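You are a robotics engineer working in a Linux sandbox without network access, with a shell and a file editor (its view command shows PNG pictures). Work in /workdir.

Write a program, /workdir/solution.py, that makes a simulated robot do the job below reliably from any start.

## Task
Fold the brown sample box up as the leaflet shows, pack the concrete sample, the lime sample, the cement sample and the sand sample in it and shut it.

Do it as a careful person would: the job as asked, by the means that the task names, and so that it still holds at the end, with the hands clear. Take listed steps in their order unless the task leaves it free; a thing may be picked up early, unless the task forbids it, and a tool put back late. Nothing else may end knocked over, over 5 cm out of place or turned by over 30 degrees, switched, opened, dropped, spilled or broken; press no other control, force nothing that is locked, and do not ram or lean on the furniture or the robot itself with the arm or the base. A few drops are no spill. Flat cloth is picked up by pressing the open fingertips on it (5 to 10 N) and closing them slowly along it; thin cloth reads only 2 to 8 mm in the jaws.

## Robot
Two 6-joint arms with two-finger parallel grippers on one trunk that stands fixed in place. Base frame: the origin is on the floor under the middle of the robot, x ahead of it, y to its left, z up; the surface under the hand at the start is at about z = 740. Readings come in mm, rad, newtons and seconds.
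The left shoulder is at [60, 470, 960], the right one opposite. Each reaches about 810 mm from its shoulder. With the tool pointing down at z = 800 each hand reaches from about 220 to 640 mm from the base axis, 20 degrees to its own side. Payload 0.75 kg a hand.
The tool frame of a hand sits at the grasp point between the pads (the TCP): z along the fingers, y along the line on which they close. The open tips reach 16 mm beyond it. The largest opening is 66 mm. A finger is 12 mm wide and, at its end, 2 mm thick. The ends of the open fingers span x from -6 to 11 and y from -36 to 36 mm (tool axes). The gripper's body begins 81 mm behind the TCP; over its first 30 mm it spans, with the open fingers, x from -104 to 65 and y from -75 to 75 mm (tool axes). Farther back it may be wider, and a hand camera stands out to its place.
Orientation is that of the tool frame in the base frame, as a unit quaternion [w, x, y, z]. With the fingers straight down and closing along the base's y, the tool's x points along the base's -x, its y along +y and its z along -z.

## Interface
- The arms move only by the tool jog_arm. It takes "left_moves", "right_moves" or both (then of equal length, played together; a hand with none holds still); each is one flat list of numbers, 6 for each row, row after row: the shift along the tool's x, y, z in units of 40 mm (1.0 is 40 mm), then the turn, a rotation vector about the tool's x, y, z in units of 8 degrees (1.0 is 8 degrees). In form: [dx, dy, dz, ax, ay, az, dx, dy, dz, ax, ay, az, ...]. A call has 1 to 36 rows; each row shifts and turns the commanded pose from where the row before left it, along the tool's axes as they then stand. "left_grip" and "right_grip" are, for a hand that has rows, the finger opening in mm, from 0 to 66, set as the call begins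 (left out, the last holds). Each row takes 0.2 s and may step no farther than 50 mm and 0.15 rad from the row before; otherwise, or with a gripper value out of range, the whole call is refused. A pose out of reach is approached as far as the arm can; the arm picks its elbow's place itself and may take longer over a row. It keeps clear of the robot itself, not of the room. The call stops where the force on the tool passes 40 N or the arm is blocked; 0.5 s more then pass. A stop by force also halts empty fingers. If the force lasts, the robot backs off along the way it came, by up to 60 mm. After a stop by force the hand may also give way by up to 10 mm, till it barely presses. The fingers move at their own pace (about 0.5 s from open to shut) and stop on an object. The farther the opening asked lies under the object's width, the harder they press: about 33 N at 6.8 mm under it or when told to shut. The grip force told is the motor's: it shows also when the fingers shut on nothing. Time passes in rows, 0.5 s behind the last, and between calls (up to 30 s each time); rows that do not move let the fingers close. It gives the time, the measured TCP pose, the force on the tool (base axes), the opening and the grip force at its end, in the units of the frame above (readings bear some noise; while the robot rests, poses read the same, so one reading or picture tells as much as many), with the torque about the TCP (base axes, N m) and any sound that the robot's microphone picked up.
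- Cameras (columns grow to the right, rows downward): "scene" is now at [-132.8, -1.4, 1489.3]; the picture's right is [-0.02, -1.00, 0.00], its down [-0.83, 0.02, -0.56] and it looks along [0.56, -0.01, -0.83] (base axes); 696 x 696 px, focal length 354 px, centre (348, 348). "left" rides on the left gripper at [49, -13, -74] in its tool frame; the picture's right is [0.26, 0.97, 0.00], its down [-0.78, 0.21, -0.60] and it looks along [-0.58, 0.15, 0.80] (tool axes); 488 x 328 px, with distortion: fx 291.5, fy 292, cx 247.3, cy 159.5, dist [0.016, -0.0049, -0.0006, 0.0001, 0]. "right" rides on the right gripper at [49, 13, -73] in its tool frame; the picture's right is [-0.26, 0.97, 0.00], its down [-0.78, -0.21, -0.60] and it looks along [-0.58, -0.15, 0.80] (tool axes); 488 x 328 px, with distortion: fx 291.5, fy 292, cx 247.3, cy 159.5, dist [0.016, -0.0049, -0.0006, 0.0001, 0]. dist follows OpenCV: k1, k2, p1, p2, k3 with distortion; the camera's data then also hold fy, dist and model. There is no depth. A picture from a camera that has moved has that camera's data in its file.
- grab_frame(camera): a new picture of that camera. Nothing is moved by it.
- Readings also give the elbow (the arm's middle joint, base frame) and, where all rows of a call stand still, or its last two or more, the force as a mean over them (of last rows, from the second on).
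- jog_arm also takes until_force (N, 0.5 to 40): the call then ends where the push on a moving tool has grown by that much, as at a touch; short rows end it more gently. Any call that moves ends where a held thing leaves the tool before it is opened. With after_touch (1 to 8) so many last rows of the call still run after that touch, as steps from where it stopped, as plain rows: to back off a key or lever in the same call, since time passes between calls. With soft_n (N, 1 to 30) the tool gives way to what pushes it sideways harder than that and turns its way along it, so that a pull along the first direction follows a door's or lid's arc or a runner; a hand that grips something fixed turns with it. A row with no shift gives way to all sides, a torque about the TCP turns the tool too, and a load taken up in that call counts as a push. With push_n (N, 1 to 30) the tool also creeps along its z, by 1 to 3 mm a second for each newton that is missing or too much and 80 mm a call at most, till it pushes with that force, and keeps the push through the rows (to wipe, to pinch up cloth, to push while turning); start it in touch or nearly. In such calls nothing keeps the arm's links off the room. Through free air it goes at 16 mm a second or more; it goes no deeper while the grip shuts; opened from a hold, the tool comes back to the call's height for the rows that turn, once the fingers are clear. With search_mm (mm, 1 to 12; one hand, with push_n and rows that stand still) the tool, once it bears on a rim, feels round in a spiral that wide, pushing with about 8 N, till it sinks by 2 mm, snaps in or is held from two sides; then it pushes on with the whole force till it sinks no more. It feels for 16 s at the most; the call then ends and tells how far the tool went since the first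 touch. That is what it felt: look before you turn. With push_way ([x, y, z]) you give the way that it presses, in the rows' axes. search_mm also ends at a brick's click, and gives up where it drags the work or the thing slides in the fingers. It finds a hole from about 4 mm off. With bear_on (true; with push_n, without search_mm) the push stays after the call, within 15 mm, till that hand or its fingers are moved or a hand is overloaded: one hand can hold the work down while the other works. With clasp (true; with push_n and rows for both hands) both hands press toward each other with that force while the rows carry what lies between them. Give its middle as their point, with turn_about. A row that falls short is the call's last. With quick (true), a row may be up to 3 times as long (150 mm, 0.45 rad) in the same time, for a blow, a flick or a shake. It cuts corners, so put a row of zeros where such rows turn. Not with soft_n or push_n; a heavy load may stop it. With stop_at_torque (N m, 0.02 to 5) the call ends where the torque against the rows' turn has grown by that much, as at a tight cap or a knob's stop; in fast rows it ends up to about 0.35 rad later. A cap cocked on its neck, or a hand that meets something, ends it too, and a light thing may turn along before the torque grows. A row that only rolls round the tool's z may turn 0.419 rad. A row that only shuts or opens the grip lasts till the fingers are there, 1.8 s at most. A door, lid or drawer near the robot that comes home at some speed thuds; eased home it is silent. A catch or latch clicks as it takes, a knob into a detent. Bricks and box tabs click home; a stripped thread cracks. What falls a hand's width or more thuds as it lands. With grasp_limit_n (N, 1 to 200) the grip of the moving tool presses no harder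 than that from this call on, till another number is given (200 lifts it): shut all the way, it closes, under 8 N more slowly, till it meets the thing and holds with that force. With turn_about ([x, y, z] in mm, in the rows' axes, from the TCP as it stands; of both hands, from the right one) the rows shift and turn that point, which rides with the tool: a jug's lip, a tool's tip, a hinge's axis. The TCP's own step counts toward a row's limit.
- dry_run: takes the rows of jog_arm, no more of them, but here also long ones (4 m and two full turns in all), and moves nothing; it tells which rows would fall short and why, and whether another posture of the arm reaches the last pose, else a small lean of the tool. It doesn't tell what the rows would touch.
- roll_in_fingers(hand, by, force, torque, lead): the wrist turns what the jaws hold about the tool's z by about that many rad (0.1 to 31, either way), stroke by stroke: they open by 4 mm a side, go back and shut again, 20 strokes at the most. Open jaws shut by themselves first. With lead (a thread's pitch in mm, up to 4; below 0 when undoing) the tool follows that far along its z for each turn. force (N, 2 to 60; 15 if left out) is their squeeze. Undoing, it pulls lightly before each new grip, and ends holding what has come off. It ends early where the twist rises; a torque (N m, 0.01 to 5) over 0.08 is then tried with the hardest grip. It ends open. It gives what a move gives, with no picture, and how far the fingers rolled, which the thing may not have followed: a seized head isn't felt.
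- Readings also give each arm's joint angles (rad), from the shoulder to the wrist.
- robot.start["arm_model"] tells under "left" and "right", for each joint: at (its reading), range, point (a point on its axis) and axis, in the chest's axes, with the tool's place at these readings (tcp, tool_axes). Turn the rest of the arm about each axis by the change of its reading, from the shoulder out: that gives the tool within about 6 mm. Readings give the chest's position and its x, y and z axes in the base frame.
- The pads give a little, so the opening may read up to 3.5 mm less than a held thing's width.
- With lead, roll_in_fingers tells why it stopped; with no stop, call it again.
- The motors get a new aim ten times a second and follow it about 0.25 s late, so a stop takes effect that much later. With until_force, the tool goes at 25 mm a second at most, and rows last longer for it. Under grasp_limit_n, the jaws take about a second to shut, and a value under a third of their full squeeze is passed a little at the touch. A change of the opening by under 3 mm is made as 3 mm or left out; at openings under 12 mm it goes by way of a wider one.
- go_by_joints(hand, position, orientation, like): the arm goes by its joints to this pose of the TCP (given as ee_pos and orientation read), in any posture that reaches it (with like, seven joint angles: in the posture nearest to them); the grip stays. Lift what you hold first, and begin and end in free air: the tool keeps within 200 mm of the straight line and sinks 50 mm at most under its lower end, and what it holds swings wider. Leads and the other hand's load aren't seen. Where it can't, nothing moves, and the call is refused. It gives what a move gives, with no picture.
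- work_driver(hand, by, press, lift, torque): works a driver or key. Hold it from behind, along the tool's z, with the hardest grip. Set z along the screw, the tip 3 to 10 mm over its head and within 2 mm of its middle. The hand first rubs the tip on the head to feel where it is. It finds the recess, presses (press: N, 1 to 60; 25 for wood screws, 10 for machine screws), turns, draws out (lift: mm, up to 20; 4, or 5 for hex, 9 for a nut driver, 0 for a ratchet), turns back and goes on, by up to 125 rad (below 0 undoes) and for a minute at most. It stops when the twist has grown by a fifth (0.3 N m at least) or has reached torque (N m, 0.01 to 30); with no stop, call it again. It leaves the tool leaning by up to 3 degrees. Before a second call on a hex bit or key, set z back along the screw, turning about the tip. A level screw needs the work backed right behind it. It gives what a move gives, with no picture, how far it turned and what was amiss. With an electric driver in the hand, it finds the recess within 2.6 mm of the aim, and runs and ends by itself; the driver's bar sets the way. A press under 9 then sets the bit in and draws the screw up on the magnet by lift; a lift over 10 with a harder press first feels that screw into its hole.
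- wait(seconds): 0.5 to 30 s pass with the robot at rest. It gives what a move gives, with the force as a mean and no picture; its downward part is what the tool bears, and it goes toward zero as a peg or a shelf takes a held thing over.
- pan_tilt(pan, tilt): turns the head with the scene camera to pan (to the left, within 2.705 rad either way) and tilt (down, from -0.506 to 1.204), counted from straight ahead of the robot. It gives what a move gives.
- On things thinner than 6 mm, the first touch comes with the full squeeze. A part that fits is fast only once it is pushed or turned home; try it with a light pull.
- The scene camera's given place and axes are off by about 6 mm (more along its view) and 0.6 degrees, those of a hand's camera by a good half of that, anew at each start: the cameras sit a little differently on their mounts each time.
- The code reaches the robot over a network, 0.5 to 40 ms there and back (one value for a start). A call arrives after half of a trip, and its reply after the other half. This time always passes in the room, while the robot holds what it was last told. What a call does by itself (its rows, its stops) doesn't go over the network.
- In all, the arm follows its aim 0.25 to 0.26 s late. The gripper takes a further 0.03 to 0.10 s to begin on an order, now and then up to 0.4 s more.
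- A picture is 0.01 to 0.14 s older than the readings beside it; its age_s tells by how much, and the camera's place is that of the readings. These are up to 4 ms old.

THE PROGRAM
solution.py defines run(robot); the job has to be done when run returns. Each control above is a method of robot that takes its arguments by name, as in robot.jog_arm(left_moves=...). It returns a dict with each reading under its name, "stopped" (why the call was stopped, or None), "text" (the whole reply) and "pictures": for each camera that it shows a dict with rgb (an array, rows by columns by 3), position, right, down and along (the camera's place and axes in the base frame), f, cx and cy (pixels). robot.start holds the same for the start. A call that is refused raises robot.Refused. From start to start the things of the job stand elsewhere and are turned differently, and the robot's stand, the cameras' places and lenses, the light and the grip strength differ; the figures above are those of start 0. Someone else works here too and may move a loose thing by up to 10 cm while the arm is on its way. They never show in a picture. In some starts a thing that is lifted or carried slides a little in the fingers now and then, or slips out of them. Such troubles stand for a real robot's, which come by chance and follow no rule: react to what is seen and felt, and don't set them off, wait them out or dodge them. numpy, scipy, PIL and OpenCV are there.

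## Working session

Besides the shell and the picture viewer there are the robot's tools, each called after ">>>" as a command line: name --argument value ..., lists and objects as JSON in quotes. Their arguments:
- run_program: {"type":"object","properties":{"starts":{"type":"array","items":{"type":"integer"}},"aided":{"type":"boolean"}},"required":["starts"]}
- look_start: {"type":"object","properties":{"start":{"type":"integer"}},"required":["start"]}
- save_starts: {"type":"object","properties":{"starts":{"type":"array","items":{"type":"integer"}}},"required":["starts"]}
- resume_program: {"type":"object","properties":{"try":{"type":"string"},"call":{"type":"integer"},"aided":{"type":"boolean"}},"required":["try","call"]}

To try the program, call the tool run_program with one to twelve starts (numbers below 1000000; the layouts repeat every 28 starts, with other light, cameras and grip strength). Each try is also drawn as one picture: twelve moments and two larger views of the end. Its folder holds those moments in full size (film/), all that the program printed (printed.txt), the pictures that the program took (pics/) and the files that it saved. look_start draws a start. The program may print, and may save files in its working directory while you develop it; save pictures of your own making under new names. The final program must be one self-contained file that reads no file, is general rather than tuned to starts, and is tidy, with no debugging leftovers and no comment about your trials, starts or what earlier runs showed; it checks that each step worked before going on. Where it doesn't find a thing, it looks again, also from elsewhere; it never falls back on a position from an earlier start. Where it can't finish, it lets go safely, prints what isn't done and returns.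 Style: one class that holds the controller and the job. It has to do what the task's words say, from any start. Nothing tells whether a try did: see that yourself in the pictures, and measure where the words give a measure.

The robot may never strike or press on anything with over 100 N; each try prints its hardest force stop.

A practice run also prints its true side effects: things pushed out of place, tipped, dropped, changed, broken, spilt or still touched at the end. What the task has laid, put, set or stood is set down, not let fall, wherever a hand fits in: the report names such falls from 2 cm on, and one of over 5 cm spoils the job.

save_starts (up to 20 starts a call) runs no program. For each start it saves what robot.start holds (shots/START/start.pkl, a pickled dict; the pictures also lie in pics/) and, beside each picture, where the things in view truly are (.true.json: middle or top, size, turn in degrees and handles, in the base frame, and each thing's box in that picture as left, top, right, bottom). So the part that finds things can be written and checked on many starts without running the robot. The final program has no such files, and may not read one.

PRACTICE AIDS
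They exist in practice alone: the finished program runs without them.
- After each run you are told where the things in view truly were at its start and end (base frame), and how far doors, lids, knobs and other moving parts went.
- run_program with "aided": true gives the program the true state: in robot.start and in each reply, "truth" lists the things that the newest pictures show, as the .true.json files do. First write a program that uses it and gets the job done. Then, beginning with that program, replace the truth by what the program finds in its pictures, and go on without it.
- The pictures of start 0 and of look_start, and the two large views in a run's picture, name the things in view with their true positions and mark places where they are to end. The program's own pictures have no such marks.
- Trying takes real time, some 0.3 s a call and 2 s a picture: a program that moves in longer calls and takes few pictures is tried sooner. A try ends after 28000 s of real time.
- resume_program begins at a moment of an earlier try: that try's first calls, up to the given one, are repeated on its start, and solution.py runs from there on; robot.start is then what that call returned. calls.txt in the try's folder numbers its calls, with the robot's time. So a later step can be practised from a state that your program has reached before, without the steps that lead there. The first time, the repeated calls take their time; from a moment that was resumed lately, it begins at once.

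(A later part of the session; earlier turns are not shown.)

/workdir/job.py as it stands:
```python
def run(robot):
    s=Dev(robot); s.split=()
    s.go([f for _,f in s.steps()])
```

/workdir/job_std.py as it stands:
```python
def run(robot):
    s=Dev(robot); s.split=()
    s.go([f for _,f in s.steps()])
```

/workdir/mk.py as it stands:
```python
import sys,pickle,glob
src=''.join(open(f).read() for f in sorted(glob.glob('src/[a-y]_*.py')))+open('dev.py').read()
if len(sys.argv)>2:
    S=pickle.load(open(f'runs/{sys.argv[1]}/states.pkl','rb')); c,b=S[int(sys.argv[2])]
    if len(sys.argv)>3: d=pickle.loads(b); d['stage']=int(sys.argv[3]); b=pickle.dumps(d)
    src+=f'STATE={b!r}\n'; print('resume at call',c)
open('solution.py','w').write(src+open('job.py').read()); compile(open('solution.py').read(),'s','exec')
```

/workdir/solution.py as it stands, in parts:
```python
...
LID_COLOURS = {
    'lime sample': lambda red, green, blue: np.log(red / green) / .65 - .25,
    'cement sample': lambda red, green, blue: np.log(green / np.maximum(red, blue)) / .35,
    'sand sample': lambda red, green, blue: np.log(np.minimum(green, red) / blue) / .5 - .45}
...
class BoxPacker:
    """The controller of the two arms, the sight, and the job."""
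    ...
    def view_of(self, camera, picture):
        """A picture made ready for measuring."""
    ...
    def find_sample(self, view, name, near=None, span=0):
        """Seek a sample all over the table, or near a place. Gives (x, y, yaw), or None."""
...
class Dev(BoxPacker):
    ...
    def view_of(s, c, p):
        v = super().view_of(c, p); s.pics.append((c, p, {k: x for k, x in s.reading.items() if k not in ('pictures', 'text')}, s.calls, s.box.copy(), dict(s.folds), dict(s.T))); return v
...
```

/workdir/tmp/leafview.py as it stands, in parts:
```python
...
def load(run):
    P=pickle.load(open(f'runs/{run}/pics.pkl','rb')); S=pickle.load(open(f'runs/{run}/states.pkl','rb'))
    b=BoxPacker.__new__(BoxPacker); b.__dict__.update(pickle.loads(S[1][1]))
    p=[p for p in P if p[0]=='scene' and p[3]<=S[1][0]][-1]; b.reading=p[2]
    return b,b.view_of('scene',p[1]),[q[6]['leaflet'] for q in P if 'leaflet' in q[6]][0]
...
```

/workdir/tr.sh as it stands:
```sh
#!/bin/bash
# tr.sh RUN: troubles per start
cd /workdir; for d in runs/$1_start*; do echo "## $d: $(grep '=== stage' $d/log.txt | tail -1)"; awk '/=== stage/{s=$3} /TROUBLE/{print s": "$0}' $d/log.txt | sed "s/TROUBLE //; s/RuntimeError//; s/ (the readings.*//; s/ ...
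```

```bash
cd /workdir && cat dev.py | head -120; ls runs | tail -30
```

```text
# ======================================================== dev harness
import pickle, traceback, time
np.set_printoptions(precision=1, suppress=True, linewidth=220)
LOG = []
def log(*a):
    LOG.append(' '.join(str(x) for x in a)); open('log.txt', 'w').write('\n'.join(LOG) + '\n')
def short(n): return n.replace('brown sample box', '').strip()
ABBR = {'left side': 'S-', 'right side': 'S+', 'left back ear': 'BE-', 'right back ear': 'BE+', 'left front ear': 'FE-', 'right front ear': 'FE+',
        'front wall': 'fw', 'wall top': 'wt', 'inner wall': 'iw', 'back wall': 'bw', 'lid': 'lid', 'left lid wing': 'W-', 'right lid wing': 'W+', 'lid flap': 'fl'}
class Dev(BoxPacker):
    split = (); tries = 3; folding = []; to_pack = SAMPLES
    def __init__(s, robot):
        s.calls = 0; s.stage = 0; s.T = {}; s.seen = {}; s.shown = {}; s.quiet = False; s.tag = ''
        class Cnt:
            def __getattr__(_, k):
                f = getattr(robot, k)
                if not callable(f) or isinstance(f, type): return f
                def g(**kw): s.calls += 1; return f(**kw)
                return g
        if 'STATE' in globals():
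            s.robot = Cnt(); s.reading = {}; s.in_step = True; s.__dict__.update(pickle.loads(STATE)); s.pics = []
            if 'clock' not in s.reading: s.reading = {'text': '', 'stopped': None}; s.wait(.5)
        else: super().__init__(Cnt()); s.note(robot.start)
        s.states = {}; s.pics = []
    def note(s, r):
        super().note(r); s.seen = {short(t['name']): t for t in r.get('truth', [])}; s.T.update(s.seen)
    def state(s):
        o = ''
        if '' in s.T:
            t = s.T['']; b = (*t['centre'][:2], t['yaw'], t['tilt'])
            if s.shown.get('b') is None or np.abs(np.array(b) - s.shown['b']).max() > .6: o += f"box({b[0]:.0f},{b[1]:.0f},{b[2]:.1f},t{b[3]:.0f}) "; s.shown['b'] = np.array(b)
        for n, t in s.seen.items():
            if 'now' in t and abs(t['now'] - s.shown.get(n, 0)) > .9: o += f"{ABBR[n]}={t['now']:.0f} "; s.shown[n] = t['now']
        return o + ' '.join(l for l in s.reading['text'].split('\n') if 'heard' in l) + (s.reading['stopped'] or '')
    def show(s, hands):
        o = f"[{s.reading['clock']:.0f}] {s.tag} "; B = s.box_axes(); I = lambda v: '(' + ','.join(f'{x:.0f}' for x in np.round(v) + 0) + ')'
        for h in hands:
            p, R = s.true_pose(h); a = s.aimed[h]; at = p + R @ a[2]
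            o += f"{h[0]}{I(B.T @ (at - s.at(0, 0, 0)))}e{I(B.T @ (at - a[0]))}"
            if s.reading[h + '_width'] < 64: o += f"w{s.reading[h + '_width']:.0f}"
            if a[3].any(): o += f"F{I(B.T @ s.reading[h + '_contact_force'])}"
            o += ' '
        log(o + s.state()); s.tag = ''
    def move(s, paths, *a, **k):
        import sys
        s.tag = s.tag or f'{sys._getframe(1).f_code.co_name}'
        n = max(len(p) if isinstance(p, list) else 1 for p in paths.values())
        if s.tag in s.split and n > 1:
            t = s.tag
            for i in range(n): s.tag = t; s.move({h: p[min(i, len(p) - 1)] if isinstance(p, list) else p for h, p in paths.items()}, *a, **k)
            return
        try: super().move(paths, *a, **k)
        finally:
            if not s.quiet and (s.tag not in ('travel', 'settle', 'come_down') or s.reading['stopped']): s.show(paths)
            elif not s.quiet and (t := s.state()): log(s.tag, t)
            s.tag = ''
    def wait(s, t):
        super().wait(t)
        if not s.quiet and t > 1: log(f'wait{t}', s.state())
    def view_of(s, c, p):
        v = super().view_of(c, p); s.pics.append((c, p, {k: x for k, x in s.reading.items() if k not in ('pictures', 'text')}, s.calls, s.box.copy(), dict(s.folds), dict(s.T))); return v
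    def track(s, views, free=(), **k):
        r = super().track(views, free, **k)
        if not s.quiet: log('track', [v['camera'] for v in views], f'{r:.2f}', s.box, ' '.join(f'{n}={s.folds[n]:.0f}' for n in free), s.state())
        return r
    def go(s, steps):
        try:
            for i, f in enumerate(steps + [None]):
                if i < s.stage: continue
                s.stage = i
                s.states[i] = (s.calls, pickle.dumps({**{k: v for k, v in s.__dict__.items() if k not in ('robot', 'reading', 'states', 'pics', 'split')}, 'reading': {k: v for k, v in s.reading.items() if k not in ('pictures', 'truth', 'arm_model')}}))
                log(f'=== stage {i} after call {s.calls}')
                def g():
                    try: s.quiet = i == 0; f()
                    except Exception as e: s.quiet = False; log('TROUBLE', ' < '.join(x.name for x in traceback.extract_tb(e.__traceback__)[:0:-1] if x.name not in ('move', 'jog'))[:90], repr(e)[:200]); raise
                    s.quiet = False
                    if i == 0 and hasattr(s, "shares"): log('shares', min(s.shares), s.box, s.state(), s.table_edge, s.leaflet)
                if f and (t := s.attempt(g, s.tries)): log('GAVE UP', t); return
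        except Exception: log(traceback.format_exc(limit=-3)[-500:])
        finally: pickle.dump(s.states, open('states.pkl', 'wb')); pickle.dump(s.pics, open('pics.pkl', 'wb'))
084_start50
084_start51
085_start46
086_start46
087_start37
087_start52
087_start53
087_start54
087_start55
087_start57
087_start58
087_start60
087_start64
087_start69
087_start73
087_start74
088_start56
088_start57
088_start59
088_start61
088_start62
088_start63
088_start65
088_start66
088_start67
088_start68
088_start70
088_start85
089_start61
090_start61
```

```bash
cd /workdir && cat > tmp/gape.py <<'E'
import pickle,numpy as np,cv2,sys,glob
G={}; exec(open('solution.py').read(),G); globals().update({k:v for k,v in G.items() if not k.startswith('__')})
for run in sorted(glob.glob('runs/08[478]_*')):
    try: P=pickle.load(open(f'{run}/pics.pkl','rb')); S=pickle.load(open(f'{run}/states.pkl','rb'))
    except Exception as e: print(run,'x'); continue
    if 12 not in S: continue
    b=BoxPacker.__new__(BoxPacker); b.__dict__.update(pickle.loads(S[12][1]))
    out=[]
    for p in [p for p in P if p[0]=='scene' and p[3]>S[11][0]]:
        b.reading=p[2]; v=b.view_of('scene',p[1])
        T=p[6]; g=180-T['back wall']['now']-T['lid']['now']
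        if g<14:
            b.box=p[4]; out.append(f"{g:.0f}:"+''.join(n[0] for n in LID_COLOURS if b.find_sample(v,n,b.box,80) is not None))
    print(run[5:],' '.join(out))
E
python3 tmp/gape.py
```

```text
Traceback (most recent call last):
  File "/workdir/tmp/gape.py", line 13, in <module>
    b.box=p[4]; out.append(f"{g:.0f}:"+''.join(n[0] for n in LID_COLOURS if b.find_sample(v,n,b.box,80) is not None))
                                       ~~~~~~~^^^^^^^^^^^^^^^^^^^^^^^^^^^^^^^^^^^^^^^^^^^^^^^^^^^^^^^^^^^^^^^^^^^^^^
  File "/workdir/tmp/gape.py", line 13, in <genexpr>
    b.box=p[4]; out.append(f"{g:.0f}:"+''.join(n[0] for n in LID_COLOURS if b.find_sample(v,n,b.box,80) is not None))
                                                                            ~~~~~~~~~~~~~^^^^^^^^^^^^^^
  File "<string>", line 726, in find_sample
  File "<string>", line 532, in leaflet_gap
ValueError: too many values to unpack (expected 2)
```

```bash
cd /workdir && sed -i 's/    out=\[\]/    out=[]; b.leaflet=b.leaflet[:2]/' tmp/gape.py && python3 tmp/gape.py
```

```text
084_start34 -5: -5: -6:
084_start40 -6: -3: -2:
084_start43 -6: -3: -3:
084_start44 -6: -3: -3:
084_start45 -6: -3: -3:
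084_start47 -6: -6: -5:
084_start48 -6: -3: -2:
084_start49 -6: -3: -2:
084_start50 -6: -3: -2:
084_start51 -6: -3: -3:
087_start37 6: 6: -5:
087_start52 -6: -3: -2:
087_start53 -6: -6: -6:
087_start54 6: 10: -3:
087_start55 -6: -3: -3:
087_start58 0: 0: -6:
087_start60 10: 10: -2:
087_start64 10: 10: -2:
087_start69 -6: -6: -6:
087_start73 -6: -6: -6:
087_start74 -6: -3: -3:
088_start56 10: 10: -2:
088_start57 -6: -3: -2:
088_start59 
088_start62 -6: -6: -6:
088_start63 -3: -3: -3:
088_start65 -6: -6: -6:
088_start66 -6: -3: -2:
088_start67 -3: -3: -3:
088_start68 5: 5: -6:
088_start70 5: 5: -5:
088_start85 -6: -6: -6:
```

```bash
cd /workdir && cp job_std.py job.py && python3 mk.py && python3 -c "import ast;ast.parse(open('solution.py').read())"
```

```text
(no output)
```

>>> run_program --starts '[59,61,71,72,75,76,77,78,79,80,81,82]' --aided true

```text
start 59: the program ran to its end; ended at 1417 s after 775 calls; force stops 0; side effects: none; picture: runs/091_start59/film.png
truly, at the start (base frame, mm): brown sample box middle [410.0, 126.0, 741.0], turned -149.0 degrees; concrete sample middle [289.0, -191.0, 754.0], turned 178.0 degrees; brown sample box inside top [411.0, 124.0, 743.0], turned -149.0 degrees; lime sample middle [366.0, 386.0, 756.0], turned 123.0 degrees; cement sample middle [435.0, -221.0, 756.0], turned 62.0 degrees; sand sample middle [559.0, 485.0, 756.0], turned -28.0 degrees; brown sample box left front ear middle [457.0, 266.0, 741.0], turned to -0.0 degrees (shut 90.0, open 0.0); brown sample box inner wall middle [336.0, 248.0, 741.0], turned to 0.0 degrees (shut 90.0, open 0.0); brown sample box wall top middle [348.0, 227.0, 741.0], turned to -0.0 degrees (shut 90.0, open 0.0); brown sample box front wall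 middle [361.0, 205.0, 741.0], turned to -0.0 degrees (shut 90.0, open 0.0); brown sample box left side middle [507.0, 185.0, 741.0], turned to 0.0 degrees (shut 90.0, open 0.0); brown sample box right back ear middle [362.0, -12.0, 741.0], turned to 0.0 degrees (shut 90.0, open 0.0); brown sample box right side middle [313.0, 67.0, 741.0], turned to 0.0 degrees (shut 90.0, open 0.0); brown sample box right lid wing middle [418.0, -85.0, 741.0], turned to 0.0 degrees (shut 90.0, open 0.0); brown sample box right front ear middle [264.0, 148.0, 741.0], turned to -0.0 degrees (shut 90.0, open 0.0); brown sample box back wall middle [459.0, 46.0, 741.0], turned to -0.0 degrees (shut 90.0, open 0.0)
truly, at the end (base frame, mm): sand sample middle [432.0, 28.0, 759.0], turned -119.0 degrees
truly, parts that move: brown sample box left front ear turns from 90 (shut) to 0 (open) degrees: -0 at the start, -28 to 147.5 on the way, 89.5 at the end; brown sample box inner wall turns from 90 (shut) to 0 (open) degrees: 0 at the start, -0.9 to 108.7 on the way, 87 at the end; brown sample box wall top turns from 90 (shut) to 0 (open) degrees: -0 at the start, -0 to 96.7 on the way, 92 at the end; brown sample box front wall turns from 90 (shut) to 0 (open) degrees: -0 at the start, -0.2 to 91.8 on the way, 89.3 at the end; brown sample box left side turns from 90 (shut) to 0 (open) degrees: 0 at the start, 0 to 146.5 on the way, 89.7 at the end; brown sample box right back ear turns from 90 (shut) to 0 (open) degrees: 0 at the start, -10.7 to 159.7 on the way, 90.8 at the end; brown sample box right side turns from 90 (shut) to 0 (open) degrees: 0 at the start, 0 to 139.5 on the way, 90.5 at the end; brown sample box right lid wing turns from 90 (shut) to 0 (open) degrees: 0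 at the start, 0 to 172 on the way, 99.2 at the end

start 61: the program ran to its end; ended at 1489 s after 839 calls; force stops 0; side effects: none; picture: runs/091_start61/film.png
truly, at the start (base frame, mm): brown sample box middle [423.0, 128.0, 741.0], turned -33.0 degrees; concrete sample middle [335.0, -249.0, 754.0], turned 118.0 degrees; brown sample box inside top [424.0, 129.0, 743.0], turned -33.0 degrees; lime sample middle [375.0, 376.0, 756.0], turned 17.0 degrees; cement sample middle [535.0, -201.0, 756.0], turned 91.0 degrees; sand sample middle [521.0, 430.0, 756.0], turned 110.0 degrees; brown sample box left back ear middle [378.0, 267.0, 741.0], turned to 0.0 degrees (shut 90.0, open 0.0); brown sample box left side middle [328.0, 189.0, 741.0], turned to 0.0 degrees (shut 90.0, open 0.0); brown sample box left lid wing middle [436.0, 338.0, 741.0], turned to 0.0 degrees (shut 90.0, open 0.0); brown sample box back wall middle [474.0, 206.0, 741.0], turned to -0.0 degrees (shut 90.0, open 0.0); brown sample box inner wall middle [345.0, 8.0, 741.0], turned to 0.0 degrees (shut 90.0, open 0.0); brown sample box lid middle [521.0, 280.0, 741.0], turned to 0.0 degrees (shut 90.0, open 0.0); brown sample box wall top middle [359.0, 29.0, 741.0], turned to -0.0 degrees (shut 90.0, open 0.0); brown sample box front wall middle [372.0, 50.0, 741.0], turned to -0.0 degrees (shut 90.0, open 0.0); brown sample box left front ear middle [276.0, 109.0, 741.0], turned to -0.0 degrees (shut 90.0, open 0.0); brown sample box lid flap middle [567.0, 350.0, 741.0], turned to 0.0 degrees (shut 90.0, open 0.0)
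truly, at the end (base frame, mm): brown sample box middle [395.0, -18.0, 741.0], turned -1.0 degrees; brown sample box inside top [395.0, -16.0, 743.0], turned -1.0 degrees
truly, parts that move: brown sample box left back ear turns from 90 (shut) to 0 (open) degrees: 0 at the start, -14.9 to 160.2 on the way, 91.8 at the end; brown sample box left side turns from 90 (shut) to 0 (open) degrees: 0 at the start, 0 to 141.5 on the way, 89.7 at the end; brown sample box left lid wing turns from 90 (shut) to 0 (open) degrees: 0 at the start, 0 to 172 on the way, 97.8 at the end; brown sample box back wall turns from 90 (shut) to 0 (open) degrees: -0 at the start, -1.1 to 90.6 on the way, 87.3 at the end; brown sample box inner wall turns from 90 (shut) to 0 (open) degrees: 0 at the start, -1.5 to 108.8 on the way, 87.1 at the end; brown sample box lid turns from 90 (shut) to 0 (open) degrees: 0 at the start, -0.5 to 95.5 on the way, 95.5 at the end; brown sample box wall top turns from 90 (shut) to 0 (open) degrees: -0 at the start, -0 to 98.3 on the way, 92 at the end; brown sample box front wall turns from 90 (shut) to 0 (open) degrees: -0 at the start, -0.1 to 90.9 on the way, 89.3 at the end

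start 71: the program ran to its end; ended at 1560 s after 840 calls; force stops 0; side effects: none; picture: runs/091_start71/film.png
truly, at the start (base frame, mm): brown sample box middle [460.0, 58.0, 741.0], turned 16.0 degrees; concrete sample middle [336.0, -124.0, 754.0], turned -60.0 degrees; brown sample box inside top [459.0, 59.0, 743.0], turned 16.0 degrees; lime sample middle [346.0, 393.0, 756.0], turned -82.0 degrees; cement sample middle [402.0, -260.0, 756.0], turned 153.0 degrees; sand sample middle [559.0, 471.0, 756.0], turned 25.0 degrees; brown sample box left front ear middle [378.0, -65.0, 741.0], turned to -0.0 degrees (shut 90.0, open 0.0); brown sample box left side middle [351.0, 26.0, 741.0], turned to 0.0 degrees (shut 90.0, open 0.0); brown sample box lid middle [409.0, 232.0, 741.0], turned to 0.0 degrees (shut 90.0, open 0.0); brown sample box left lid wing middle [309.0, 205.0, 741.0], turned to 0.0 degrees (shut 90.0, open 0.0); brown sample box wall top middle [493.0, -56.0, 741.0], turned to -0.0 degrees (shut 90.0, open 0.0); brown sample box front wall middle [486.0, -32.0, 741.0], turned to -0.0 degrees (shut 90.0, open 0.0); brown sample box inner wall middle [500.0, -79.0, 741.0], turned to 0.0 degrees (shut 90.0, open 0.0); brown sample box lid flap middle [385.0, 312.0, 741.0], turned to 0.0 degrees (shut 90.0, open 0.0); brown sample box back wall middle [433.0, 147.0, 741.0], turned to -0.0 degrees (shut 90.0, open 0.0); brown sample box left back ear middle [325.0, 115.0, 741.0], turned to 0.0 degrees (shut 90.0, open 0.0)
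truly, at the end (base frame, mm): brown sample box middle [406.0, -18.0, 741.0], turned 0.0 degrees; brown sample box inside top [406.0, -16.0, 743.0], turned 0.0 degrees
truly, parts that move: brown sample box left front ear turns from 90 (shut) to 0 (open) degrees: -0 at the start, -7.4 to 152.6 on the way, 89.5 at the end; brown sample box left side turns from 90 (shut) to 0 (open) degrees: 0 at the start, 0 to 137.9 on the way, 91 at the end; brown sample box lid turns from 90 (shut) to 0 (open) degrees: 0 at the start, -0.5 to 95.6 on the way, 95.5 at the end; brown sample box left lid wing turns from 90 (shut) to 0 (open) degrees: 0 at the start, 0 to 172 on the way, 98.8 at the end; brown sample box wall top turns from 90 (shut) to 0 (open) degrees: -0 at the start, -0 to 98.7 on the way, 89.7 at the end; brown sample box front wall turns from 90 (shut) to 0 (open) degrees: -0 at the start, -0.1 to 91 on the way, 89.3 at the end; brown sample box inner wall turns from 90 (shut) to 0 (open) degrees: 0 at the start, -1.5 to 110.1 on the way, 89.3 at the end; brown sample box lid flap turns from 90 (shut) to 0 (open) degrees: 0 at the start, 0 to 111.9 on the way, 84 at the end

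start 72: the program ran to its end; ended at 1519 s after 829 calls; force stops 0; side effects: none; picture: runs/091_start72/film.png
truly, at the start (base frame, mm): brown sample box middle [465.0, 46.0, 741.0], turned 173.0 degrees; concrete sample middle [360.0, -391.0, 754.0], turned -109.0 degrees; brown sample box inside top [465.0, 44.0, 743.0], turned 173.0 degrees; lime sample middle [606.0, 216.0, 756.0], turned 33.0 degrees; cement sample middle [325.0, -253.0, 756.0], turned 53.0 degrees; sand sample middle [528.0, 295.0, 756.0], turned 99.0 degrees; brown sample box right front ear middle [366.0, 155.0, 741.0], turned to -0.0 degrees (shut 90.0, open 0.0); brown sample box inner wall middle [484.0, 188.0, 741.0], turned to 0.0 degrees (shut 90.0, open 0.0); brown sample box wall top middle [481.0, 163.0, 741.0], turned to -0.0 degrees (shut 90.0, open 0.0); brown sample box front wall middle [477.0, 139.0, 741.0], turned to -0.0 degrees (shut 90.0, open 0.0); brown sample box right side middle [353.0, 61.0, 741.0], turned to 0.0 degrees (shut 90.0, open 0.0); brown sample box right back ear middle [342.0, -31.0, 741.0], turned to 0.0 degrees (shut 90.0, open 0.0); brown sample box right lid wing middle [339.0, -123.0, 741.0], turned to 0.0 degrees (shut 90.0, open 0.0); brown sample box left front ear middle [590.0, 126.0, 741.0], turned to -0.0 degrees (shut 90.0, open 0.0); brown sample box back wall middle [453.0, -46.0, 741.0], turned to -0.0 degrees (shut 90.0, open 0.0); brown sample box lid flap middle [431.0, -216.0, 741.0], turned to 0.0 degrees (shut 90.0, open 0.0)
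truly, at the end (base frame, mm): brown sample box inside top [396.0, 12.0, 743.0], turned -179.0 degrees; sand sample middle [434.0, 40.0, 759.0], turned 33.0 degrees
truly, parts that move: brown sample box right front ear turns from 90 (shut) to 0 (open) degrees: -0 at the start, -12.8 to 151.2 on the way, 89.6 at the end; brown sample box inner wall turns from 90 (shut) to 0 (open) degrees: 0 at the start, -1.4 to 108.7 on the way, 85.7 at the end; brown sample box wall top turns from 90 (shut) to 0 (open) degrees: -0 at the start, -0 to 98.9 on the way, 93.3 at the end; brown sample box front wall turns from 90 (shut) to 0 (open) degrees: -0 at the start, -0.1 to 91.5 on the way, 89.3 at the end; brown sample box right side turns from 90 (shut) to 0 (open) degrees: 0 at the start, 0 to 140.5 on the way, 90.8 at the end; brown sample box right back ear turns from 90 (shut) to 0 (open) degrees: 0 at the start, -12.8 to 161 on the way, 89.4 at the end; brown sample box right lid wing turns from 90 (shut) to 0 (open) degrees: 0 at the start, 0 to 172 on the way, 98.5 at the end; brown sample box left front ear turns from 90 (shut) to 0 (open) degrees: -0 at the start, -19.3 to 147.1 on the way, 89.6 at the end

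start 75: the program ran to its end; ended at 1114 s after 534 calls; force stops 0; side effects: none; picture: runs/091_start75/film.png
truly, at the start (base frame, mm): brown sample box middle [427.0, 18.0, 741.0], turned 177.0 degrees; concrete sample middle [324.0, -356.0, 754.0], turned -125.0 degrees; brown sample box inside top [427.0, 16.0, 743.0], turned 177.0 degrees; lime sample middle [548.0, 278.0, 756.0], turned 97.0 degrees; cement sample middle [603.0, -295.0, 756.0], turned -17.0 degrees; sand sample middle [348.0, 378.0, 756.0], turned -71.0 degrees; brown sample box right lid wing middle [315.0, -161.0, 741.0], turned to 0.0 degrees (shut 90.0, open 0.0); brown sample box right back ear middle [310.0, -69.0, 741.0], turned to 0.0 degrees (shut 90.0, open 0.0); brown sample box lid middle [418.0, -163.0, 741.0], turned to 0.0 degrees (shut 90.0, open 0.0); brown sample box inner wall middle [434.0, 161.0, 741.0], turned to 0.0 degrees (shut 90.0, open 0.0); brown sample box back wall middle [422.0, -75.0, 741.0], turned to -0.0 degrees (shut 90.0, open 0.0); brown sample box wall top middle [432.0, 136.0, 741.0], turned to -0.0 degrees (shut 90.0, open 0.0); brown sample box right front ear middle [319.0, 119.0, 741.0], turned to -0.0 degrees (shut 90.0, open 0.0); brown sample box lid flap middle [414.0, -246.0, 741.0], turned to 0.0 degrees (shut 90.0, open 0.0); brown sample box front wall middle [431.0, 111.0, 741.0], turned to -0.0 degrees (shut 90.0, open 0.0); brown sample box right side middle [314.0, 24.0, 741.0], turned to 0.0 degrees (shut 90.0, open 0.0)
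truly, at the end (base frame, mm): brown sample box middle [410.0, 61.0, 741.0], turned 178.0 degrees; concrete sample middle [324.0, -356.0, 754.0], turned -125.0 degrees; brown sample box inside top [410.0, 59.0, 743.0], turned 178.0 degrees; lime sample middle [520.0, 370.0, 756.0], turned 105.0 degrees; cement sample middle [603.0, -295.0, 756.0], turned -17.0 degrees; sand sample middle [338.0, 428.0, 756.0], turned -68.0 degrees; brown sample box lid flap middle [400.0, -204.0, 742.0], turned to 0.0 degrees (shut 90.0, open 0.0); brown sample box inner wall middle [416.0, 203.0, 742.0], turned to -0.0 degrees (shut 90.0, open 0.0); brown sample box wall top middle [415.0, 179.0, 742.0], turned to -0.1 degrees (shut 90.0, open 0.0); brown sample box right front ear middle [345.0, 135.0, 766.0], turned to 83.2 degrees (shut 90.0, open 0.0); brown sample box front wall middle [414.0, 154.0, 742.0], turned to 0.1 degrees (shut 90.0, open 0.0)
truly, parts that move: brown sample box right lid wing turns from 90 (shut) to 0 (open) degrees: 0 at the start, 0 to 0.1 on the way, 0.1 at the end; brown sample box right back ear turns from 90 (shut) to 0 (open) degrees: 0 at the start, -13.2 to 158.1 on the way, 90.3 at the end; brown sample box lid turns from 90 (shut) to 0 (open) degrees: 0 at the start, -0.1 to 0.4 on the way, -0 at the end; brown sample box inner wall turns from 90 (shut) to 0 (open) degrees: 0 at the start, 0 to 0 on the way, -0 at the end; brown sample box back wall turns from 90 (shut) to 0 (open) degrees: -0 at the start, -0.1 to 0.2 on the way, 0 at the end; brown sample box wall top turns from 90 (shut) to 0 (open) degrees: -0 at the start, -0.1 to -0 on the way, -0.1 at the end; brown sample box right front ear turns from 90 (shut) to 0 (open) degrees: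 -0 at the start, -13.2 to 148.9 on the way, 83.2 at the end; brown sample box lid flap turns from 90 (shut) to 0 (open) degrees: 0 at the start, 0 to 0.1 on the way, 0 at the end

start 76: the program ran to its end; ended at 1016 s after 492 calls; force stops 0; side effects: none; picture: runs/091_start76/film.png
truly, at the start (base frame, mm): brown sample box middle [385.0, 217.0, 741.0], turned 180.0 degrees; concrete sample middle [514.0, -182.0, 754.0], turned 33.0 degrees; brown sample box inside top [385.0, 215.0, 743.0], turned 180.0 degrees; lime sample middle [347.0, 489.0, 756.0], turned 49.0 degrees; cement sample middle [312.0, -201.0, 756.0], turned 2.0 degrees; sand sample middle [603.0, 438.0, 756.0], turned -104.0 degrees; brown sample box right lid wing middle [282.0, 33.0, 741.0], turned to 0.0 degrees (shut 90.0, open 0.0); brown sample box lid middle [385.0, 36.0, 741.0], turned to 0.0 degrees (shut 90.0, open 0.0); brown sample box lid flap middle [385.0, -48.0, 741.0], turned to 0.0 degrees (shut 90.0, open 0.0); brown sample box right back ear middle [272.0, 125.0, 741.0], turned to 0.0 degrees (shut 90.0, open 0.0); brown sample box inner wall middle [385.0, 360.0, 741.0], turned to 0.0 degrees (shut 90.0, open 0.0); brown sample box back wall middle [385.0, 124.0, 741.0], turned to -0.0 degrees (shut 90.0, open 0.0); brown sample box wall top middle [385.0, 335.0, 741.0], turned to -0.0 degrees (shut 90.0, open 0.0); brown sample box front wall middle [385.0, 310.0, 741.0], turned to -0.0 degrees (shut 90.0, open 0.0); brown sample box left lid wing middle [488.0, 33.0, 741.0], turned to 0.0 degrees (shut 90.0, open 0.0); brown sample box left front ear middle [498.0, 312.0, 741.0], turned to -0.0 degrees (shut 90.0, open 0.0)
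truly, at the end (base frame, mm): brown sample box middle [400.0, 74.0, 742.0], turned 179.0 degrees; concrete sample middle [519.0, -304.0, 754.0], turned 16.0 degrees; brown sample box inside top [400.0, 73.0, 743.0], turned 179.0 degrees; lime sample middle [347.0, 489.0, 756.0], turned 49.0 degrees; cement sample middle [305.0, -307.0, 756.0], turned -14.0 degrees; sand sample middle [603.0, 438.0, 756.0], turned -104.0 degrees; brown sample box inner wall middle [402.0, 217.0, 742.0], turned to -0.0 degrees (shut 90.0, open 0.0); brown sample box lid flap middle [396.0, -190.0, 742.0], turned to 0.1 degrees (shut 90.0, open 0.0); brown sample box wall top middle [401.0, 193.0, 742.0], turned to -0.0 degrees (shut 90.0, open 0.0); brown sample box right front ear middle [333.0, 145.0, 767.0], turned to 86.4 degrees (shut 90.0, open 0.0); brown sample box front wall middle [401.0, 168.0, 742.0], turned to 0.1 degrees (shut 90.0, open 0.0)
truly, parts that move: brown sample box right lid wing turns from 90 (shut) to 0 (open) degrees: 0 at the start, 0 to 0.1 on the way, 0.1 at the end; brown sample box lid turns from 90 (shut) to 0 (open) degrees: 0 at the start, -0.2 to 0.3 on the way, 0 at the end; brown sample box lid flap turns from 90 (shut) to 0 (open) degrees: 0 at the start, 0 to 0.1 on the way, 0.1 at the end; brown sample box right back ear turns from 90 (shut) to 0 (open) degrees: 0 at the start, -10.4 to 160.4 on the way, 90.9 at the end; brown sample box inner wall turns from 90 (shut) to 0 (open) degrees: 0 at the start, 0 to 0 on the way, -0 at the end; brown sample box back wall turns from 90 (shut) to 0 (open) degrees: -0 at the start, -0.1 to 0.2 on the way, -0 at the end; brown sample box wall top turns from 90 (shut) to 0 (open) degrees: -0 at the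 start, -0 to -0 on the way, -0 at the end; brown sample box front wall turns from 90 (shut) to 0 (open) degrees: -0 at the start, -0 to 0.1 on the way, 0.1 at the end

start 77: the program ran to its end; ended at 1150 s after 552 calls; force stops 0; side effects: none; picture: runs/091_start77/film.png
truly, at the start (base frame, mm): brown sample box middle [486.0, -38.0, 741.0], turned 5.0 degrees; concrete sample middle [332.0, -233.0, 754.0], turned 55.0 degrees; brown sample box inside top [486.0, -36.0, 743.0], turned 5.0 degrees; lime sample middle [437.0, 333.0, 756.0], turned 59.0 degrees; cement sample middle [469.0, -311.0, 756.0], turned -119.0 degrees; sand sample middle [445.0, 489.0, 756.0], turned 105.0 degrees; brown sample box left lid wing middle [367.0, 137.0, 741.0], turned to 0.0 degrees (shut 90.0, open 0.0); brown sample box left front ear middle [382.0, -142.0, 741.0], turned to -0.0 degrees (shut 90.0, open 0.0); brown sample box left back ear middle [366.0, 45.0, 741.0], turned to 0.0 degrees (shut 90.0, open 0.0); brown sample box left side middle [373.0, -47.0, 741.0], turned to 0.0 degrees (shut 90.0, open 0.0); brown sample box lid middle [470.0, 143.0, 741.0], turned to 0.0 degrees (shut 90.0, open 0.0); brown sample box lid flap middle [463.0, 226.0, 741.0], turned to 0.0 degrees (shut 90.0, open 0.0); brown sample box back wall middle [478.0, 55.0, 741.0], turned to -0.0 degrees (shut 90.0, open 0.0); brown sample box front wall middle [494.0, -130.0, 741.0], turned to -0.0 degrees (shut 90.0, open 0.0); brown sample box wall top middle [496.0, -155.0, 741.0], turned to -0.0 degrees (shut 90.0, open 0.0); brown sample box inner wall middle [499.0, -180.0, 741.0], turned to 0.0 degrees (shut 90.0, open 0.0)
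truly, at the end (base frame, mm): brown sample box middle [399.0, -64.0, 742.0], turned 0.0 degrees; concrete sample middle [313.0, -353.0, 754.0], turned 29.0 degrees; brown sample box inside top [399.0, -62.0, 743.0], turned 0.0 degrees; lime sample middle [437.0, 333.0, 756.0], turned 59.0 degrees; cement sample middle [511.0, -358.0, 756.0], turned -125.0 degrees; sand sample middle [445.0, 489.0, 756.0], turned 105.0 degrees; brown sample box inner wall middle [398.0, -207.0, 742.0], turned to 0.0 degrees (shut 90.0, open 0.0); brown sample box lid flap middle [400.0, 201.0, 742.0], turned to 0.1 degrees (shut 90.0, open 0.0); brown sample box left front ear middle [300.0, -158.0, 763.0], turned to -10.7 degrees (shut 90.0, open 0.0); brown sample box wall top middle [398.0, -182.0, 741.0], turned to 0.0 degrees (shut 90.0, open 0.0); brown sample box front wall middle [398.0, -157.0, 742.0], turned to -0.0 degrees (shut 90.0, open 0.0)
truly, parts that move: brown sample box left lid wing turns from 90 (shut) to 0 (open) degrees: 0 at the start, 0 to 0.3 on the way, 0.2 at the end; brown sample box left front ear turns from 90 (shut) to 0 (open) degrees: -0 at the start, -23 to 0.2 on the way, -10.7 at the end; brown sample box left back ear turns from 90 (shut) to 0 (open) degrees: 0 at the start, -23 to 0.1 on the way, -9.7 at the end; brown sample box left side turns from 90 (shut) to 0 (open) degrees: 0 at the start, 0 to 144.2 on the way, 86 at the end; brown sample box lid turns from 90 (shut) to 0 (open) degrees: 0 at the start, -0.2 to 0.4 on the way, 0 at the end; brown sample box lid flap turns from 90 (shut) to 0 (open) degrees: 0 at the start, 0 to 0.2 on the way, 0.1 at the end; brown sample box back wall turns from 90 (shut) to 0 (open) degrees: -0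 at the start, -0.1 to 0.6 on the way, -0 at the end; brown sample box front wall turns from 90 (shut) to 0 (open) degrees: -0 at the start, -0 to 0.3 on the way, -0 at the end

start 78: the program ran to its end; ended at 1371 s after 753 calls; force stops 0; side effects: none; picture: runs/091_start78/film.png
truly, at the start (base frame, mm): brown sample box middle [446.0, 11.0, 741.0], turned -177.0 degrees; concrete sample middle [485.0, -363.0, 754.0], turned 53.0 degrees; brown sample box inside top [446.0, 9.0, 743.0], turned -177.0 degrees; lime sample middle [342.0, 417.0, 756.0], turned 142.0 degrees; cement sample middle [282.0, -216.0, 756.0], turned 132.0 degrees; sand sample middle [457.0, 371.0, 756.0], turned 5.0 degrees; brown sample box inner wall middle [438.0, 153.0, 741.0], turned to 0.0 degrees (shut 90.0, open 0.0); brown sample box right front ear middle [328.0, 100.0, 741.0], turned to -0.0 degrees (shut 90.0, open 0.0); brown sample box wall top middle [439.0, 129.0, 741.0], turned to -0.0 degrees (shut 90.0, open 0.0); brown sample box front wall middle [441.0, 104.0, 741.0], turned to -0.0 degrees (shut 90.0, open 0.0); brown sample box right back ear middle [338.0, -88.0, 741.0], turned to 0.0 degrees (shut 90.0, open 0.0); brown sample box right lid wing middle [353.0, -179.0, 741.0], turned to 0.0 degrees (shut 90.0, open 0.0); brown sample box right side middle [333.0, 4.0, 741.0], turned to 0.0 degrees (shut 90.0, open 0.0); brown sample box left front ear middle [553.0, 112.0, 741.0], turned to -0.0 degrees (shut 90.0, open 0.0); brown sample box back wall middle [451.0, -82.0, 741.0], turned to -0.0 degrees (shut 90.0, open 0.0); brown sample box lid middle [456.0, -170.0, 741.0], turned to 0.0 degrees (shut 90.0, open 0.0)
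truly, at the end (base frame, mm): brown sample box inside top [396.0, 10.0, 743.0], turned -180.0 degrees; sand sample middle [433.0, 43.0, 759.0], turned -78.0 degrees
truly, parts that move: brown sample box inner wall turns from 90 (shut) to 0 (open) degrees: 0 at the start, -1.5 to 109.3 on the way, 89.3 at the end; brown sample box right front ear turns from 90 (shut) to 0 (open) degrees: -0 at the start, -13 to 150.3 on the way, 89.5 at the end; brown sample box wall top turns from 90 (shut) to 0 (open) degrees: -0 at the start, -0 to 98.7 on the way, 89.7 at the end; brown sample box front wall turns from 90 (shut) to 0 (open) degrees: -0 at the start, -0.1 to 91 on the way, 89.3 at the end; brown sample box right back ear turns from 90 (shut) to 0 (open) degrees: 0 at the start, -13 to 158.1 on the way, 89.5 at the end; brown sample box right lid wing turns from 90 (shut) to 0 (open) degrees: 0 at the start, 0 to 172 on the way, 99.8 at the end; brown sample box right side turns from 90 (shut) to 0 (open) degrees: 0 at the start, 0 to 140.6 on the way, 89.8 at the end; brown sample box left front ear turns from 90 (shut) to 0 (open) degrees: -0 at the start, -25.2 to 152.6 on the way, 89.5 at the end

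start 79: the program ran to its end; ended at 1444 s after 791 calls; force stops 0; side effects: none; picture: runs/091_start79/film.png
truly, at the start (base frame, mm): brown sample box middle [472.0, 155.0, 741.0], turned -178.0 degrees; concrete sample middle [392.0, -210.0, 754.0], turned 92.0 degrees; brown sample box inside top [472.0, 153.0, 743.0], turned -178.0 degrees; lime sample middle [337.0, 407.0, 756.0], turned -136.0 degrees; cement sample middle [638.0, -105.0, 756.0], turned -81.0 degrees; sand sample middle [481.0, 453.0, 756.0], turned -165.0 degrees; brown sample box right lid wing middle [377.0, -33.0, 741.0], turned to 0.0 degrees (shut 90.0, open 0.0); brown sample box right back ear middle [363.0, 58.0, 741.0], turned to 0.0 degrees (shut 90.0, open 0.0); brown sample box lid middle [480.0, -26.0, 741.0], turned to 0.0 degrees (shut 90.0, open 0.0); brown sample box inner wall middle [466.0, 297.0, 741.0], turned to 0.0 degrees (shut 90.0, open 0.0); brown sample box lid flap middle [483.0, -110.0, 741.0], turned to 0.0 degrees (shut 90.0, open 0.0); brown sample box wall top middle [467.0, 273.0, 741.0], turned to -0.0 degrees (shut 90.0, open 0.0); brown sample box front wall middle [468.0, 248.0, 741.0], turned to -0.0 degrees (shut 90.0, open 0.0); brown sample box back wall middle [476.0, 62.0, 741.0], turned to -0.0 degrees (shut 90.0, open 0.0); brown sample box right front ear middle [355.0, 246.0, 741.0], turned to -0.0 degrees (shut 90.0, open 0.0); brown sample box right side middle [359.0, 150.0, 741.0], turned to 0.0 degrees (shut 90.0, open 0.0)
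truly, at the end (base frame, mm): sand sample middle [434.0, 39.0, 759.0], turned 105.0 degrees
truly, parts that move: brown sample box right lid wing turns from 90 (shut) to 0 (open) degrees: 0 at the start, 0 to 172 on the way, 99.6 at the end; brown sample box right back ear turns from 90 (shut) to 0 (open) degrees: 0 at the start, -19.2 to 159.2 on the way, 90 at the end; brown sample box lid turns from 90 (shut) to 0 (open) degrees: 0 at the start, -0.4 to 94.3 on the way, 94.3 at the end; brown sample box inner wall turns from 90 (shut) to 0 (open) degrees: 0 at the start, -1.7 to 110 on the way, 89 at the end; brown sample box lid flap turns from 90 (shut) to 0 (open) degrees: 0 at the start, 0 to 119.8 on the way, 85.2 at the end; brown sample box wall top turns from 90 (shut) to 0 (open) degrees: -0 at the start, -0.1 to 101.6 on the way, 90 at the end; brown sample box front wall turns from 90 (shut) to 0 (open) degrees: -0 at the start, -0.1 to 91.5 on the way, 89.3 at the end; brown sample box back wall turns from 90 (shut) to 0 (open) degrees: -0 at the start, -0.2 to 90.6 on the way, 87.2 at the end

start 80: the program ran to its end; ended at 1397 s after 765 calls; force stops 0; side effects: none; picture: runs/091_start80/film.png
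truly, at the start (base frame, mm): brown sample box middle [417.0, -46.0, 741.0], turned -171.0 degrees; concrete sample middle [317.0, -401.0, 754.0], turned 14.0 degrees; brown sample box inside top [417.0, -48.0, 743.0], turned -171.0 degrees; lime sample middle [371.0, 283.0, 756.0], turned 10.0 degrees; cement sample middle [496.0, -396.0, 756.0], turned 68.0 degrees; sand sample middle [476.0, 250.0, 756.0], turned -105.0 degrees; brown sample box inner wall middle [395.0, 95.0, 741.0], turned to 0.0 degrees (shut 90.0, open 0.0); brown sample box wall top middle [398.0, 71.0, 741.0], turned to -0.0 degrees (shut 90.0, open 0.0); brown sample box right front ear middle [290.0, 31.0, 741.0], turned to -0.0 degrees (shut 90.0, open 0.0); brown sample box front wall middle [402.0, 46.0, 741.0], turned to -0.0 degrees (shut 90.0, open 0.0); brown sample box right lid wing middle [343.0, -244.0, 741.0], turned to 0.0 degrees (shut 90.0, open 0.0); brown sample box right back ear middle [320.0, -155.0, 741.0], turned to 0.0 degrees (shut 90.0, open 0.0); brown sample box lid middle [445.0, -225.0, 741.0], turned to 0.0 degrees (shut 90.0, open 0.0); brown sample box left front ear middle [514.0, 66.0, 741.0], turned to -0.0 degrees (shut 90.0, open 0.0); brown sample box right side middle [305.0, -63.0, 741.0], turned to 0.0 degrees (shut 90.0, open 0.0); brown sample box back wall middle [431.0, -138.0, 741.0], turned to -0.0 degrees (shut 90.0, open 0.0)
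truly, at the end (base frame, mm): sand sample middle [431.0, 44.0, 759.0], turned -159.0 degrees
truly, parts that move: brown sample box inner wall turns from 90 (shut) to 0 (open) degrees: 0 at the start, -1.6 to 101.8 on the way, 87.6 at the end; brown sample box wall top turns from 90 (shut) to 0 (open) degrees: -0 at the start, -0 to 101.3 on the way, 91.4 at the end; brown sample box right front ear turns from 90 (shut) to 0 (open) degrees: -0 at the start, -18.5 to 149.4 on the way, 89.5 at the end; brown sample box front wall turns from 90 (shut) to 0 (open) degrees: -0 at the start, -0.1 to 92.3 on the way, 89.3 at the end; brown sample box right lid wing turns from 90 (shut) to 0 (open) degrees: 0 at the start, 0 to 172 on the way, 99.9 at the end; brown sample box right back ear turns from 90 (shut) to 0 (open) degrees: 0 at the start, -18.5 to 159.7 on the way, 91.1 at the end; brown sample box lid turns from 90 (shut) to 0 (open) degrees: 0 at the start, -0.4 to 95.4 on the way, 94.6 at the end; brown sample box left front ear turns from 90 (shut) to 0 (open) degrees: -0 at the start, -12.9 to 149.9 on the way, 89.5 at the end

start 81: the program ran to its end; ended at 1464 s after 801 calls; force stops 0; side effects: none; picture: runs/091_start81/film.png
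truly, at the start (base frame, mm): brown sample box middle [490.0, 5.0, 741.0], turned -169.0 degrees; concrete sample middle [486.0, -451.0, 754.0], turned 35.0 degrees; brown sample box inside top [490.0, 4.0, 743.0], turned -169.0 degrees; lime sample middle [392.0, 237.0, 756.0], turned -159.0 degrees; cement sample middle [633.0, -410.0, 756.0], turned -121.0 degrees; sand sample middle [627.0, 244.0, 756.0], turned -162.0 degrees; brown sample box right lid wing middle [422.0, -195.0, 741.0], turned to 0.0 degrees (shut 90.0, open 0.0); brown sample box lid flap middle [539.0, -255.0, 741.0], turned to 0.0 degrees (shut 90.0, open 0.0); brown sample box right front ear middle [361.0, 78.0, 741.0], turned to -0.0 degrees (shut 90.0, open 0.0); brown sample box lid middle [523.0, -173.0, 741.0], turned to 0.0 degrees (shut 90.0, open 0.0); brown sample box inner wall middle [464.0, 146.0, 741.0], turned to 0.0 degrees (shut 90.0, open 0.0); brown sample box wall top middle [468.0, 121.0, 741.0], turned to -0.0 degrees (shut 90.0, open 0.0); brown sample box right back ear middle [396.0, -106.0, 741.0], turned to 0.0 degrees (shut 90.0, open 0.0); brown sample box front wall middle [473.0, 97.0, 741.0], turned to -0.0 degrees (shut 90.0, open 0.0); brown sample box right side middle [379.0, -15.0, 741.0], turned to 0.0 degrees (shut 90.0, open 0.0); brown sample box back wall middle [507.0, -86.0, 741.0], turned to -0.0 degrees (shut 90.0, open 0.0)
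truly, at the end (base frame, mm): brown sample box inside top [398.0, 7.0, 743.0], turned -178.0 degrees; sand sample middle [437.0, 36.0, 759.0], turned 125.0 degrees
truly, parts that move: brown sample box right lid wing turns from 90 (shut) to 0 (open) degrees: 0 at the start, 0 to 172 on the way, 100 at the end; brown sample box lid flap turns from 90 (shut) to 0 (open) degrees: 0 at the start, 0 to 119.4 on the way, 83.8 at the end; brown sample box right front ear turns from 90 (shut) to 0 (open) degrees: -0 at the start, -12.3 to 148.4 on the way, 89.5 at the end; brown sample box lid turns from 90 (shut) to 0 (open) degrees: 0 at the start, -0.4 to 95.6 on the way, 95 at the end; brown sample box inner wall turns from 90 (shut) to 0 (open) degrees: 0 at the start, -1.5 to 109.6 on the way, 87.5 at the end; brown sample box wall top turns from 90 (shut) to 0 (open) degrees: -0 at the start, -0.1 to 98 on the way, 91.6 at the end; brown sample box right back ear turns from 90 (shut) to 0 (open) degrees: 0 at the start, -12.3 to 159.9 on the way, 91.4 at the end; brown sample box front wall turns from 90 (shut) to 0 (open) degrees: -0 at the start, -0.1 to 91.7 on the way, 89.3 at the end

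start 82: the program ran to its end; ended at 1509 s after 844 calls; force stops 0; side effects: none; picture: runs/091_start82/film.png
truly, at the start (base frame, mm): brown sample box middle [436.0, -29.0, 741.0], turned 34.0 degrees; concrete sample middle [516.0, -322.0, 754.0], turned 123.0 degrees; brown sample box inside top [435.0, -28.0, 743.0], turned 34.0 degrees; lime sample middle [426.0, 484.0, 756.0], turned -89.0 degrees; cement sample middle [317.0, -249.0, 756.0], turned 111.0 degrees; sand sample middle [515.0, 359.0, 756.0], turned 87.0 degrees; brown sample box left side middle [342.0, -93.0, 741.0], turned to 0.0 degrees (shut 90.0, open 0.0); brown sample box left front ear middle [396.0, -172.0, 741.0], turned to -0.0 degrees (shut 90.0, open 0.0); brown sample box left back ear middle [291.0, -16.0, 741.0], turned to 0.0 degrees (shut 90.0, open 0.0); brown sample box lid middle [335.0, 121.0, 741.0], turned to -0.0 degrees (shut 90.0, open 0.0); brown sample box lid flap middle [288.0, 190.0, 741.0], turned to 0.0 degrees (shut 90.0, open 0.0); brown sample box front wall middle [488.0, -107.0, 741.0], turned to -0.0 degrees (shut 90.0, open 0.0); brown sample box right lid wing middle [419.0, 181.0, 741.0], turned to 0.0 degrees (shut 90.0, open 0.0); brown sample box left lid wing middle [248.0, 65.0, 741.0], turned to 0.0 degrees (shut 90.0, open 0.0); brown sample box back wall middle [384.0, 48.0, 741.0], turned to -0.0 degrees (shut 90.0, open 0.0); brown sample box wall top middle [502.0, -127.0, 741.0], turned to -0.0 degrees (shut 90.0, open 0.0)
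truly, at the end (base frame, mm): brown sample box middle [395.0, -18.0, 741.0], turned -1.0 degrees; brown sample box inside top [395.0, -16.0, 743.0], turned -1.0 degrees
truly, parts that move: brown sample box left side turns from 90 (shut) to 0 (open) degrees: 0 at the start, 0 to 142.6 on the way, 89.8 at the end; brown sample box left front ear turns from 90 (shut) to 0 (open) degrees: -0 at the start, -18.8 to 151.5 on the way, 89.5 at the end; brown sample box left back ear turns from 90 (shut) to 0 (open) degrees: 0 at the start, -18.7 to 160.2 on the way, 91.3 at the end; brown sample box lid turns from 90 (shut) to 0 (open) degrees: -0 at the start, -0.7 to 95.6 on the way, 95.5 at the end; brown sample box lid flap turns from 90 (shut) to 0 (open) degrees: 0 at the start, 0 to 117.3 on the way, 83.9 at the end; brown sample box front wall turns from 90 (shut) to 0 (open) degrees: -0 at the start, -0.1 to 91.3 on the way, 89.3 at the end; brown sample box right lid wing turns from 90 (shut) to 0 (open) degrees: 0 at the start, 0 to 155.3 on the way, 87 at the end; brown sample box left lid wing turns from 90 (shut) to 0 (open) degrees: 0 at the start, 0 to 172 on the way, 97.5 at the end
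```

```bash
cd /workdir && ./tr.sh 091
```

```text
## runs/091_start59: === stage 12 after call 775
## runs/091_start61: === stage 12 after call 839
1: carry<set_aside<clear_space<bring_box<fold_side ('stopped in row 9 (left hand): the held thing left the tool
## runs/091_start71: === stage 12 after call 840
4: fold_ears<<lambda> ('an ear has sprung back')
## runs/091_start72: === stage 12 after call 829
## runs/091_start75: === stage 4 after call 287
4: fold_ears<<lambda> ('an ear has sprung back')
4: fold_ears<<lambda> ('an ear has sprung back')
4: fold_ears<<lambda> ('an ear has sprung back')
## runs/091_start76: === stage 4 after call 263
4: fold_ears<<lambda> ('an ear has sprung back')
4: fold_ears<<lambda> ('an ear has sprung back')
4: fold_ears<<lambda> ('an ear has sprung back')
## runs/091_start77: === stage 3 after call 228
3: fold_ears<<lambda> ('an ear has sprung back')
3: fold_ears<<lambda> ('an ear has sprung back')
3: fold_ears<<lambda> ('an ear has sprung back')
## runs/091_start78: === stage 12 after call 753
## runs/091_start79: === stage 12 after call 791
## runs/091_start80: === stage 12 after call 765
## runs/091_start81: === stage 12 after call 801
## runs/091_start82: === stage 12 after call 844
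10: carry<pack ('stopped in row 3 (left hand): the held thing left the tool
```

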